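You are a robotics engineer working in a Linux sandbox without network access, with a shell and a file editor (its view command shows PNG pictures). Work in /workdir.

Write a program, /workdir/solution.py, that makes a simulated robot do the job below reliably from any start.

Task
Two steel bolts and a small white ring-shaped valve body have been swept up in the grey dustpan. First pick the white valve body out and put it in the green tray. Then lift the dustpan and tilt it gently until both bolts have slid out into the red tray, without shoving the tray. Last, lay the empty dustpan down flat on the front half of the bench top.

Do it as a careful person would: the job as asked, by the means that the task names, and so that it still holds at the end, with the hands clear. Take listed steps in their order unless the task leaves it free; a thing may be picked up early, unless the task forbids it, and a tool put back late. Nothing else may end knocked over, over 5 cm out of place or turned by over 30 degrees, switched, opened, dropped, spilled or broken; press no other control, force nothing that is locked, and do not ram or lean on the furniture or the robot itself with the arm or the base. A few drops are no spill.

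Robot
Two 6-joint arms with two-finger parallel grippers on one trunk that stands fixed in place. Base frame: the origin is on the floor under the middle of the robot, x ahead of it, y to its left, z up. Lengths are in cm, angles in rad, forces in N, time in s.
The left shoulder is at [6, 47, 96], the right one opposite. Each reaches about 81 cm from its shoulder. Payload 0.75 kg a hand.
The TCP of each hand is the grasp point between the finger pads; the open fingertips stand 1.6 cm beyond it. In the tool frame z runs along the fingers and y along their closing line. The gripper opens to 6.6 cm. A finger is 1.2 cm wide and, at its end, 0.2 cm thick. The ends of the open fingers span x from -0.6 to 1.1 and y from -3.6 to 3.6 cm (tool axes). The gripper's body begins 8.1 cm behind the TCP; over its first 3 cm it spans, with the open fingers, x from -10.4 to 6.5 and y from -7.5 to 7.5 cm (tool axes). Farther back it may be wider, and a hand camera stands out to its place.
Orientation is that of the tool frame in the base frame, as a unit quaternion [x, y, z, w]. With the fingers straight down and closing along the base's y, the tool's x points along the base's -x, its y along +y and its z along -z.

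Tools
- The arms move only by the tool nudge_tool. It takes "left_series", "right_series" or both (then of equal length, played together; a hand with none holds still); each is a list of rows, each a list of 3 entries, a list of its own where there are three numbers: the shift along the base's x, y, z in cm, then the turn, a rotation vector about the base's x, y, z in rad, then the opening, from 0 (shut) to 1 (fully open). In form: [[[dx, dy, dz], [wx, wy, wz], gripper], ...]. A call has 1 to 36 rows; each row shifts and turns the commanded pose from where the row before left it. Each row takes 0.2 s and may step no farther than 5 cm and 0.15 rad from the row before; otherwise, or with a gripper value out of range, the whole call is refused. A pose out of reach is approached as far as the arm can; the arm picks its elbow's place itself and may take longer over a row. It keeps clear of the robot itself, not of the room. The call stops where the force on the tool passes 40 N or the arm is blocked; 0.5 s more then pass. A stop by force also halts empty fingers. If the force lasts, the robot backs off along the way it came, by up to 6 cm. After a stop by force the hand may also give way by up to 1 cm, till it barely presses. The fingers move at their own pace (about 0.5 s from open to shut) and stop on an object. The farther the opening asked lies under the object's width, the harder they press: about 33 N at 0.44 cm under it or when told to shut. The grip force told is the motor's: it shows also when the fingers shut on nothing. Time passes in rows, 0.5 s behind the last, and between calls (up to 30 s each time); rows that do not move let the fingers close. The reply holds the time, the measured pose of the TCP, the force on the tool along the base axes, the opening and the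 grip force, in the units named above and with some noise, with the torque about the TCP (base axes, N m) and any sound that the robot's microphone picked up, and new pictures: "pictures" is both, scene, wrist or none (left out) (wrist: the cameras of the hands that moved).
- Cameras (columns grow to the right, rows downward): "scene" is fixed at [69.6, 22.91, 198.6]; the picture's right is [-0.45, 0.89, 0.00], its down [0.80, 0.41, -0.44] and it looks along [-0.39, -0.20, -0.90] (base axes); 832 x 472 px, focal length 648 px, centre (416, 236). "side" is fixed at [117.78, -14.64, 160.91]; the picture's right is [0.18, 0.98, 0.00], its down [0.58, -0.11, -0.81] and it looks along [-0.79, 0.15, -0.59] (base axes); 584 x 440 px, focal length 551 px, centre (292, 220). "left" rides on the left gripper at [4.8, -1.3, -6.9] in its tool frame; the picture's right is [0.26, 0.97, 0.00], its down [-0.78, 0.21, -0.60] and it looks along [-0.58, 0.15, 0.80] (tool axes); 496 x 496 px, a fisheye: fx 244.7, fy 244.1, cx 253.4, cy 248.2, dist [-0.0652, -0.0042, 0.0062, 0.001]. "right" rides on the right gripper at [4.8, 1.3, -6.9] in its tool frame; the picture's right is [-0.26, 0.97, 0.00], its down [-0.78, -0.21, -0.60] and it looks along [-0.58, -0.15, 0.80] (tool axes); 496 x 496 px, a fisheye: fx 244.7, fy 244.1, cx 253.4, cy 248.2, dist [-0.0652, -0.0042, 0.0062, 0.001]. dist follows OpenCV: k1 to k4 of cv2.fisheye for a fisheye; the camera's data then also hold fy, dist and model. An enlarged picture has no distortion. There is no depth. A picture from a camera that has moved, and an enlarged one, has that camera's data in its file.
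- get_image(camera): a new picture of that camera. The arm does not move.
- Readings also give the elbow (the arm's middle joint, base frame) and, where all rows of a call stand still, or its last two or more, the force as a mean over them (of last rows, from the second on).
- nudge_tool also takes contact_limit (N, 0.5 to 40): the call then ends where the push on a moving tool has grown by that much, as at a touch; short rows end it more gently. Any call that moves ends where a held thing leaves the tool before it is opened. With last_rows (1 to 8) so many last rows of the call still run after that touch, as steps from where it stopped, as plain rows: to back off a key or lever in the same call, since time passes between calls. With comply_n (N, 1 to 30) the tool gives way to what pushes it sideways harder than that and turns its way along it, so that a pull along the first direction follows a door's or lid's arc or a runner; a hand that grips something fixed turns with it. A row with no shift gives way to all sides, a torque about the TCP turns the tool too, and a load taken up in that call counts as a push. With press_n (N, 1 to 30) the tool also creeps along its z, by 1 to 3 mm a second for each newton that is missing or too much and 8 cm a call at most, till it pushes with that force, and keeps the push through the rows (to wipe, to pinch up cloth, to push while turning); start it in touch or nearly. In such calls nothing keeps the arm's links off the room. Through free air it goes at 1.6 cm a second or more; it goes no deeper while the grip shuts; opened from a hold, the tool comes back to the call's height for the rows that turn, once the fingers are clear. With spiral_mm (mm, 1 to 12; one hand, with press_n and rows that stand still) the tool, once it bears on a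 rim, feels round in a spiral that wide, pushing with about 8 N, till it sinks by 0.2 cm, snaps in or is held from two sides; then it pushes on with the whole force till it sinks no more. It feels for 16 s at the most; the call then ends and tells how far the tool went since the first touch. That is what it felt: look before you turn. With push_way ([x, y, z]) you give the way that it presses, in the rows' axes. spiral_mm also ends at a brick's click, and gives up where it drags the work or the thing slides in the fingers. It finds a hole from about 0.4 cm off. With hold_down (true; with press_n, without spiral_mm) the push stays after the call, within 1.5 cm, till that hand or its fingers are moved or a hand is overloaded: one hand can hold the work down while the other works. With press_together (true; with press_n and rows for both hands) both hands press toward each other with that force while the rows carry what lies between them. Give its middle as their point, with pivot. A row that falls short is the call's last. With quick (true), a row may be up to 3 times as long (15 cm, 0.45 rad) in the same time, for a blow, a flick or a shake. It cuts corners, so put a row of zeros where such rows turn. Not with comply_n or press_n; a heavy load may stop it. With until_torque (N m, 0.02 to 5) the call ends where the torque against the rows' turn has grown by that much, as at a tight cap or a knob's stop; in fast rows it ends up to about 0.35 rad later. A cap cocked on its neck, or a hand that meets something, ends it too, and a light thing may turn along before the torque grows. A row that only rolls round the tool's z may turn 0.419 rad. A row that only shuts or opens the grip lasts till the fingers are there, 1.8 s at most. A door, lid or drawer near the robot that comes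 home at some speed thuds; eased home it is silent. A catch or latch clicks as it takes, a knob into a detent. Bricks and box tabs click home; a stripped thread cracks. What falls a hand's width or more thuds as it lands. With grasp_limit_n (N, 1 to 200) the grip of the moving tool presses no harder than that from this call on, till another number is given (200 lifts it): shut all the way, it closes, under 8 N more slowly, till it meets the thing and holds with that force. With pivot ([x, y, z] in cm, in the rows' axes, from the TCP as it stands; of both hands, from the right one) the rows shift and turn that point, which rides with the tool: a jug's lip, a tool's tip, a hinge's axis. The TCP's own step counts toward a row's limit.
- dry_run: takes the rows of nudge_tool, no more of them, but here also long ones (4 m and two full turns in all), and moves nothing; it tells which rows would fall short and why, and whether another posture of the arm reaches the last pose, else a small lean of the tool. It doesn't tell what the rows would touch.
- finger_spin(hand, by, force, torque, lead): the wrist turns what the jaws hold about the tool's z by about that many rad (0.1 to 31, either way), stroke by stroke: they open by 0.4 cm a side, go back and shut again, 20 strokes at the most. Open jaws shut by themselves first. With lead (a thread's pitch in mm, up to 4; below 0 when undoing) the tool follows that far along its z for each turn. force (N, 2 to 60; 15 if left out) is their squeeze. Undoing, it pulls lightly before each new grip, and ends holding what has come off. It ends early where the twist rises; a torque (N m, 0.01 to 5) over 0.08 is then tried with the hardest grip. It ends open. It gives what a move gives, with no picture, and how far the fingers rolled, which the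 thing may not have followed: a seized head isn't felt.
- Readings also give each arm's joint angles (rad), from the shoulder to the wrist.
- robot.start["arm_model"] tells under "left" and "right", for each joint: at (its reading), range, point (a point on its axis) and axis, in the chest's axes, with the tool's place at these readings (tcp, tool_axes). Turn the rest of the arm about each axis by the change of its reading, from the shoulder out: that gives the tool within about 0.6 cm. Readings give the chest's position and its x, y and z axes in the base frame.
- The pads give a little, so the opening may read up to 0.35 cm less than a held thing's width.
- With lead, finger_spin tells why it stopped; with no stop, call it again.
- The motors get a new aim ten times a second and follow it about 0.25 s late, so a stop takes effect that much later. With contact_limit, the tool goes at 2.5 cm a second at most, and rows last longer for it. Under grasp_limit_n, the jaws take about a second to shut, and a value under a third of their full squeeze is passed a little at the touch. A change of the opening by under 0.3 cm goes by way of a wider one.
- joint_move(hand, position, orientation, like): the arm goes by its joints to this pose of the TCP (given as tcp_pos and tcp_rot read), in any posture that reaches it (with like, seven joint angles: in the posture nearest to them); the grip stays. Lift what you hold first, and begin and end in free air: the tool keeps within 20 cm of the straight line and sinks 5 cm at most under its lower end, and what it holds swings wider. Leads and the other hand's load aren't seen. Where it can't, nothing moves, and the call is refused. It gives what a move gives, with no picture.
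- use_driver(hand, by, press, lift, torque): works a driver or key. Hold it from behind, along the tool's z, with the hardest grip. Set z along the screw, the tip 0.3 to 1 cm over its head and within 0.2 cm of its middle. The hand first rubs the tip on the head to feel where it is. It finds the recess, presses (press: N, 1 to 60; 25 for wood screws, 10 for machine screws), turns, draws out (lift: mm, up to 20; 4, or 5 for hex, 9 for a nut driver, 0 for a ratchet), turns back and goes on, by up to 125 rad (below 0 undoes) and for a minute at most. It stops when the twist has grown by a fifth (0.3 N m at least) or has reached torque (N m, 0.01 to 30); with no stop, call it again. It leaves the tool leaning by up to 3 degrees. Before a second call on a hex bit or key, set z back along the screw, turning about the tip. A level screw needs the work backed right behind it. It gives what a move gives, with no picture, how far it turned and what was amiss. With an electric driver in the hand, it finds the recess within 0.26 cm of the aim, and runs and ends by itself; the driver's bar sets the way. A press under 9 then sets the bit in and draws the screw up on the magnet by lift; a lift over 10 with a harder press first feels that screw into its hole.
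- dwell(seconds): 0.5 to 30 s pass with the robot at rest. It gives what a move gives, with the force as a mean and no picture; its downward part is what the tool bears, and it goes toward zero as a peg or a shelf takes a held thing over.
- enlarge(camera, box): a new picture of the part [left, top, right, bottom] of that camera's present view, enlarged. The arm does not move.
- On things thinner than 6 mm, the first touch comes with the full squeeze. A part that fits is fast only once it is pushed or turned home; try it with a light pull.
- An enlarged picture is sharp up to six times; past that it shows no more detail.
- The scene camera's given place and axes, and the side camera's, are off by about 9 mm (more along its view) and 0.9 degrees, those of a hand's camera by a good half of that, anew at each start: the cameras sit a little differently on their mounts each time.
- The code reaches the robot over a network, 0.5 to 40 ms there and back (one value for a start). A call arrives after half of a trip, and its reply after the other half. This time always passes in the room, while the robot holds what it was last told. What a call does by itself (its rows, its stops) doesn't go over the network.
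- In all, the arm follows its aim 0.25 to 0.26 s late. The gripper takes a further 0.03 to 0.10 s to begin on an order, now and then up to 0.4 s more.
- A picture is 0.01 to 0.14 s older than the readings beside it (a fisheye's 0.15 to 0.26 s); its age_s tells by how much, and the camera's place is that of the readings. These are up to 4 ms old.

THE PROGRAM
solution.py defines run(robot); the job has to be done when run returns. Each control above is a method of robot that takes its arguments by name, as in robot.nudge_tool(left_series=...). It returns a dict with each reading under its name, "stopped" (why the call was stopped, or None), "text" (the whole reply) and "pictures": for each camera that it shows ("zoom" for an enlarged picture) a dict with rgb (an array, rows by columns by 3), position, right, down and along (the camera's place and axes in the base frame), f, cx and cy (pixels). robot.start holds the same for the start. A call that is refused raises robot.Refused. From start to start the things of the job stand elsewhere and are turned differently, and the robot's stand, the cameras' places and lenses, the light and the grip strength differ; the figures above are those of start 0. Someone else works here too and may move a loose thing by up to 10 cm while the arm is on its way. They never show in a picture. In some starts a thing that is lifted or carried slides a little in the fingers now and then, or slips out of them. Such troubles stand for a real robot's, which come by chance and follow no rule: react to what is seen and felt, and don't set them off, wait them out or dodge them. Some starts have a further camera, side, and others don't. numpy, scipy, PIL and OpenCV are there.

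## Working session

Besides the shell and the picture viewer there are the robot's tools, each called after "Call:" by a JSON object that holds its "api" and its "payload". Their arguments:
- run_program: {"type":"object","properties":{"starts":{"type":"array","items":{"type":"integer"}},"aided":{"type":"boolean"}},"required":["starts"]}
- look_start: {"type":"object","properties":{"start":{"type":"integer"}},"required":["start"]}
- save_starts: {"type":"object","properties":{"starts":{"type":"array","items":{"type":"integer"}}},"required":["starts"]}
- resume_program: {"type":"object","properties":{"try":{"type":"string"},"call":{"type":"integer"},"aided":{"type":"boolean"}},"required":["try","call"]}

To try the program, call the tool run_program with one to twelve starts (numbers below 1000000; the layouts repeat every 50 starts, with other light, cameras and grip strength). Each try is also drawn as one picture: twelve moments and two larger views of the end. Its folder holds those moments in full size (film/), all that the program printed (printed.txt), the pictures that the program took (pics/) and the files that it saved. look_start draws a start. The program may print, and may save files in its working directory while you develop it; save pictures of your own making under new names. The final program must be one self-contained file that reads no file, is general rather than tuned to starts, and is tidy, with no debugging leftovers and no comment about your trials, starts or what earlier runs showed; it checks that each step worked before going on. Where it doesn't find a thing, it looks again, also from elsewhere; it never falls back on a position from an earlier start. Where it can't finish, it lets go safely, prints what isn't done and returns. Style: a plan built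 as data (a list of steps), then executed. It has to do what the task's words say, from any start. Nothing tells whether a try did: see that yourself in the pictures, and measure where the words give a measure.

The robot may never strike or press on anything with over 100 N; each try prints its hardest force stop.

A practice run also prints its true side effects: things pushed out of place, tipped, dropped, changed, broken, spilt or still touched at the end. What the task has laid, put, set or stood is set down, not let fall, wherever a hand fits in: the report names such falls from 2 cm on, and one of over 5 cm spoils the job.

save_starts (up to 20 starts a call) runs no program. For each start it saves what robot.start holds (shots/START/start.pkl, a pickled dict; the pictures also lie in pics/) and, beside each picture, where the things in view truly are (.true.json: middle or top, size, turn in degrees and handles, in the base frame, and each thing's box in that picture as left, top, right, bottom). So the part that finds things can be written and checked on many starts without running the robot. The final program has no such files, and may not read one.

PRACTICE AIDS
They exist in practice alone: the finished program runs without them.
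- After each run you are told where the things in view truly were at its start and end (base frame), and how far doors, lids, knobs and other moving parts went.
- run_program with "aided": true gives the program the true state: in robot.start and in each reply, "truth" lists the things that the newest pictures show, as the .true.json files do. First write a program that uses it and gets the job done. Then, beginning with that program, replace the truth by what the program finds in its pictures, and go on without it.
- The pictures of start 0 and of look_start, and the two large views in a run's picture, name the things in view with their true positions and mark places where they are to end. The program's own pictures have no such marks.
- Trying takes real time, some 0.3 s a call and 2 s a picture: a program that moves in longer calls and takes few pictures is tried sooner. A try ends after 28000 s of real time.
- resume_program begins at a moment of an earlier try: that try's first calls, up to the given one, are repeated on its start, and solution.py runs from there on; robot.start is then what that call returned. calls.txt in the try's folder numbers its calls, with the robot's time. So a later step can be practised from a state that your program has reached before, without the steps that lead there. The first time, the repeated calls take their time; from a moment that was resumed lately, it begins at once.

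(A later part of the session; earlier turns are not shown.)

View /workdir/pics/b.png

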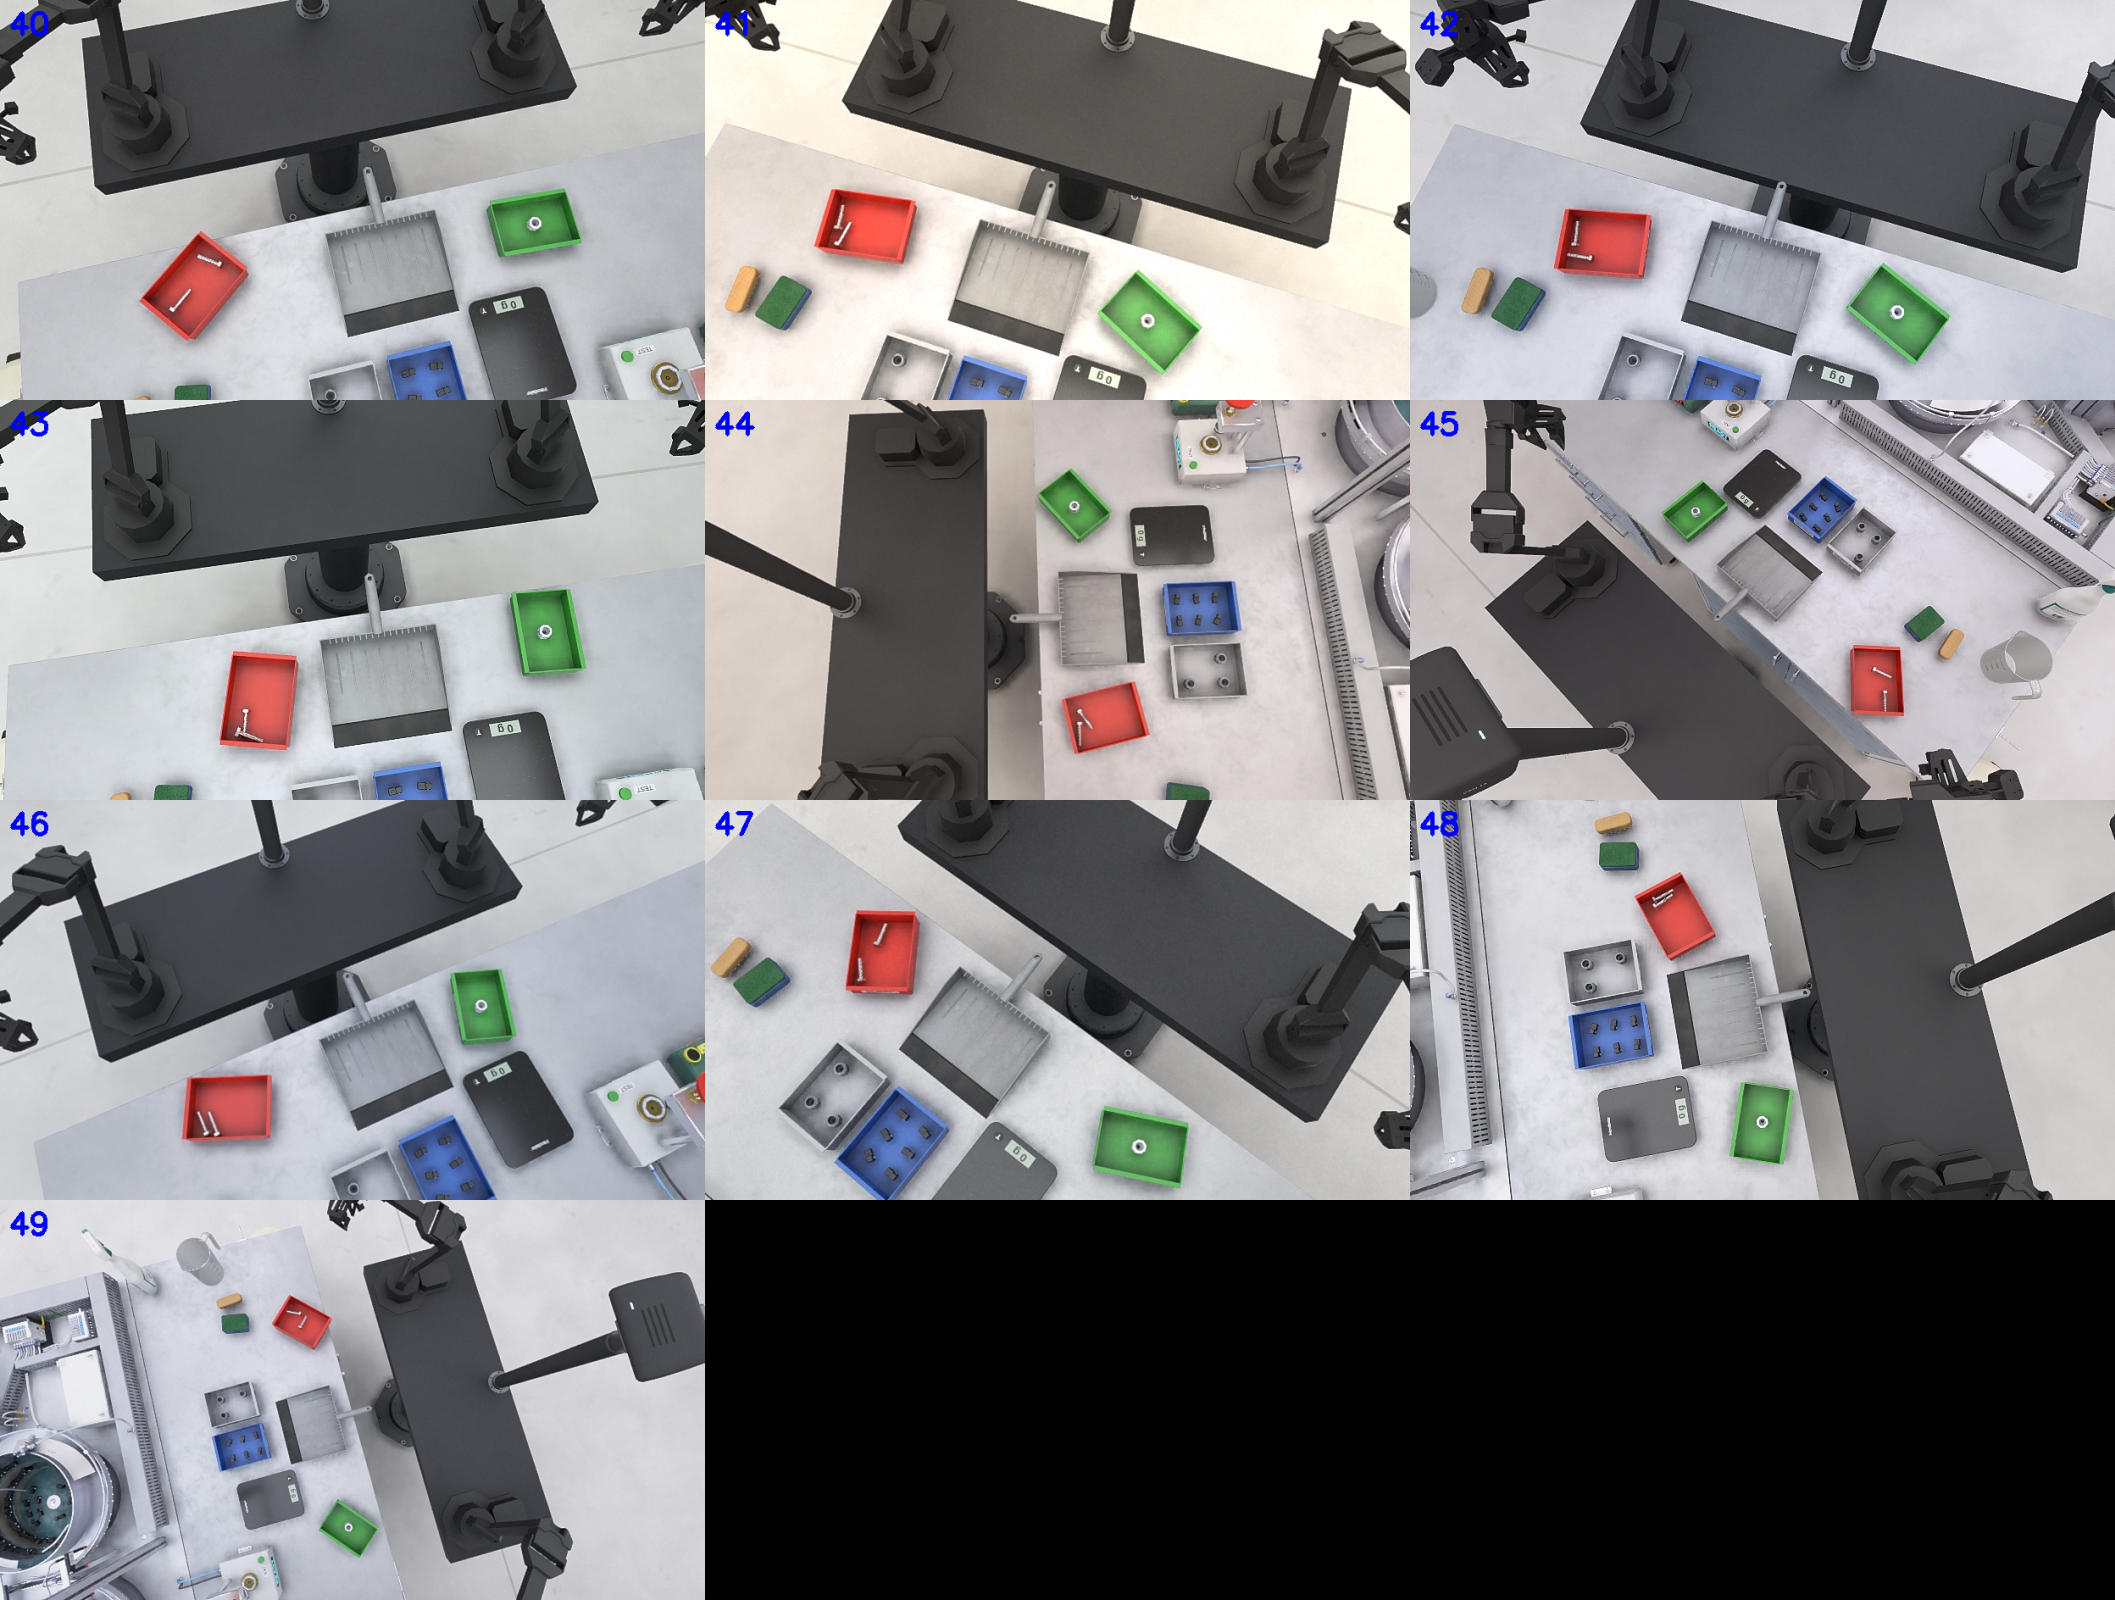

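View /workdir/pics/c.png

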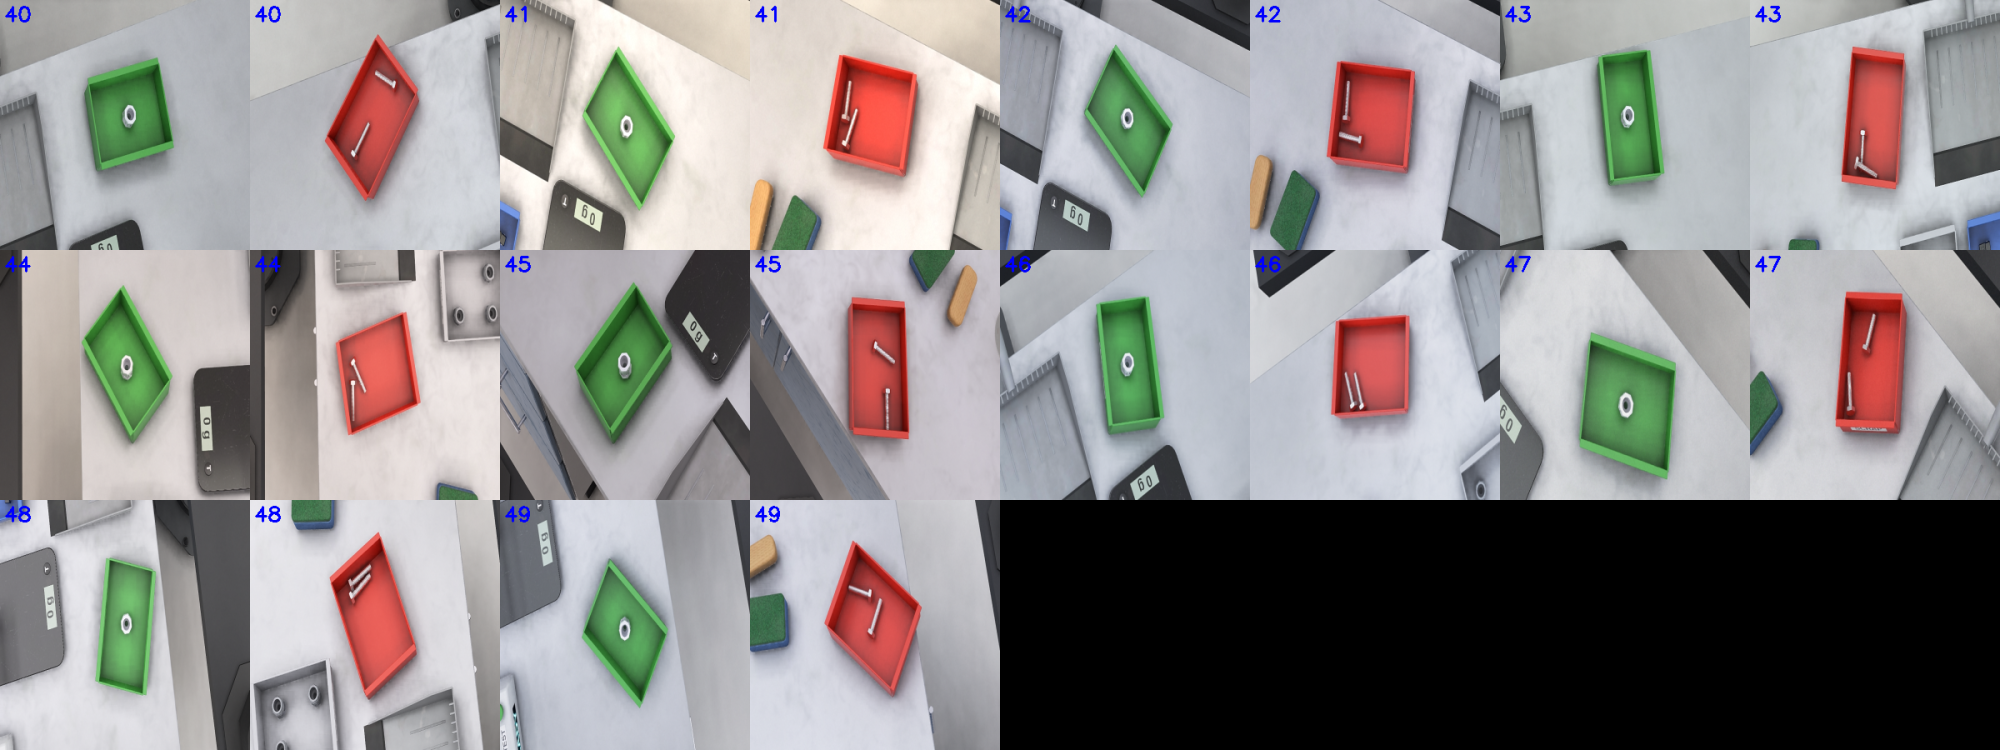

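View /workdir/runs/031_start49/film.png

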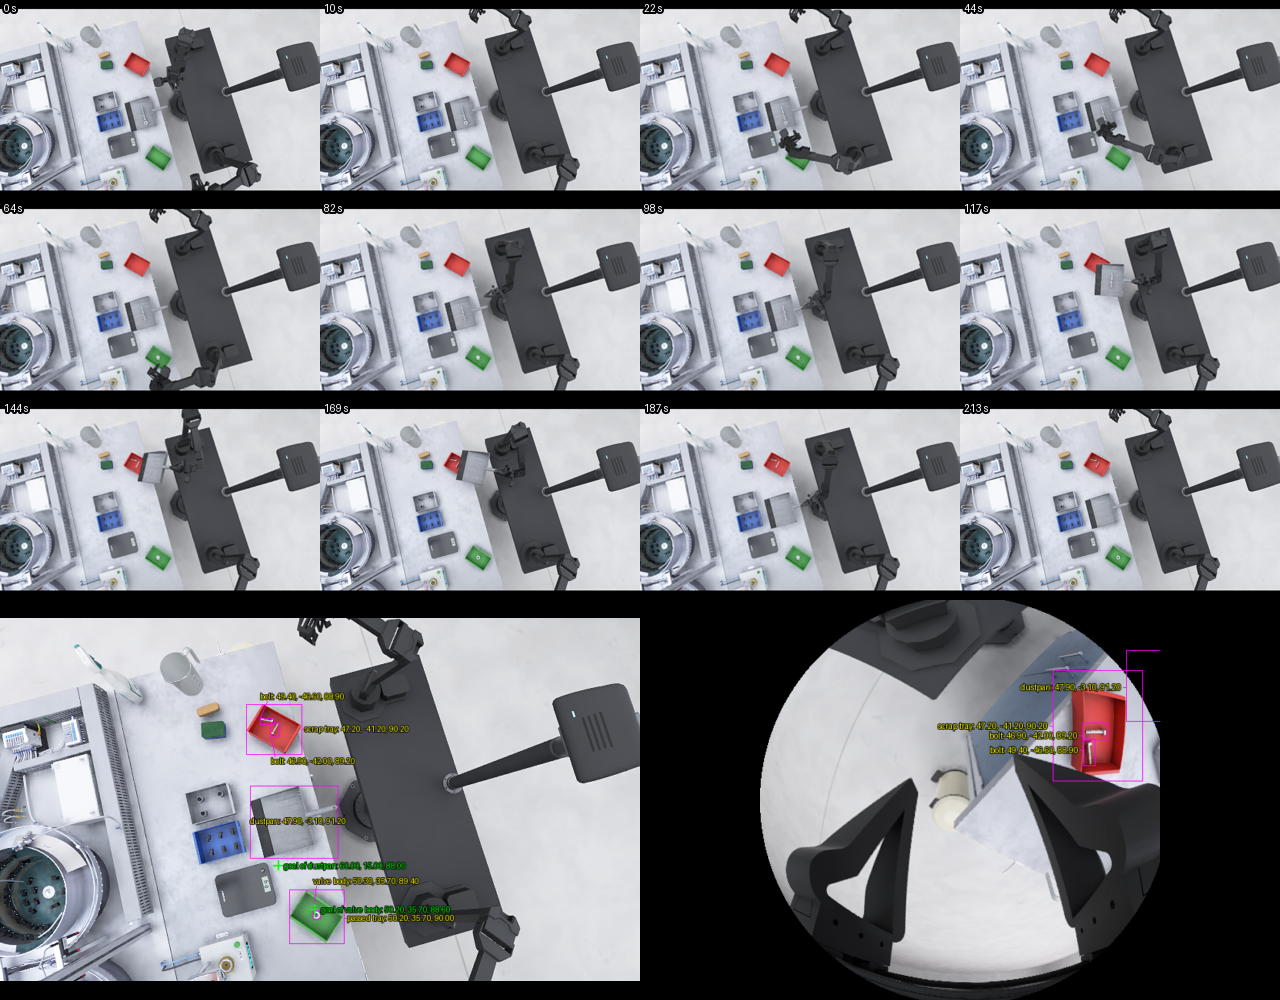

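```bash
cd /workdir && grep -a "Could not\|Not done" runs/020_start32/printed.txt | cut -c1-160; cmp clean.py solution.py && echo final-in-place
```

```text
Could not pour both bolts into the red tray: the right hand does not get to its place
Could not let go: the right hand does not get to its place
Could not pour both bolts into the red tray: the right arm stopped in row 5 (right hand): the force on the tool passed its limit at 40 N (the readings are from 
Could not pour both bolts into the red tray: the dustpan does not show clearly
Could not pour both bolts into the red tray: the right arm stopped in row 5 (right hand): the force on the tool passed its limit at 40 N (the readings are from 
Not done: pour both bolts into the red tray; lay the dustpan flat on the bench; confirm that the parts lie in their trays
final-in-place
```

View /workdir/runs/020_start32/film.png

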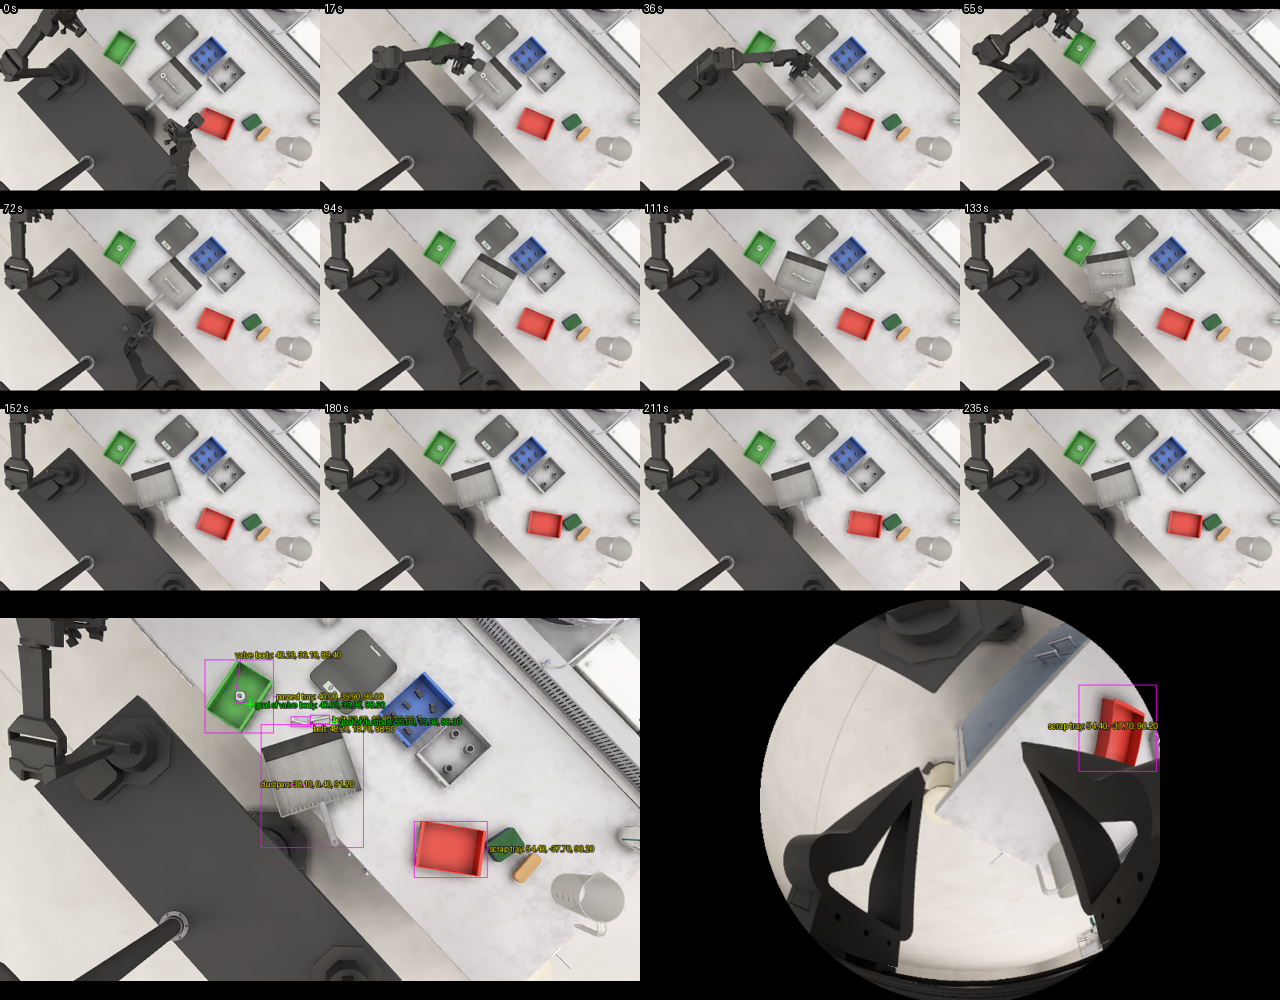

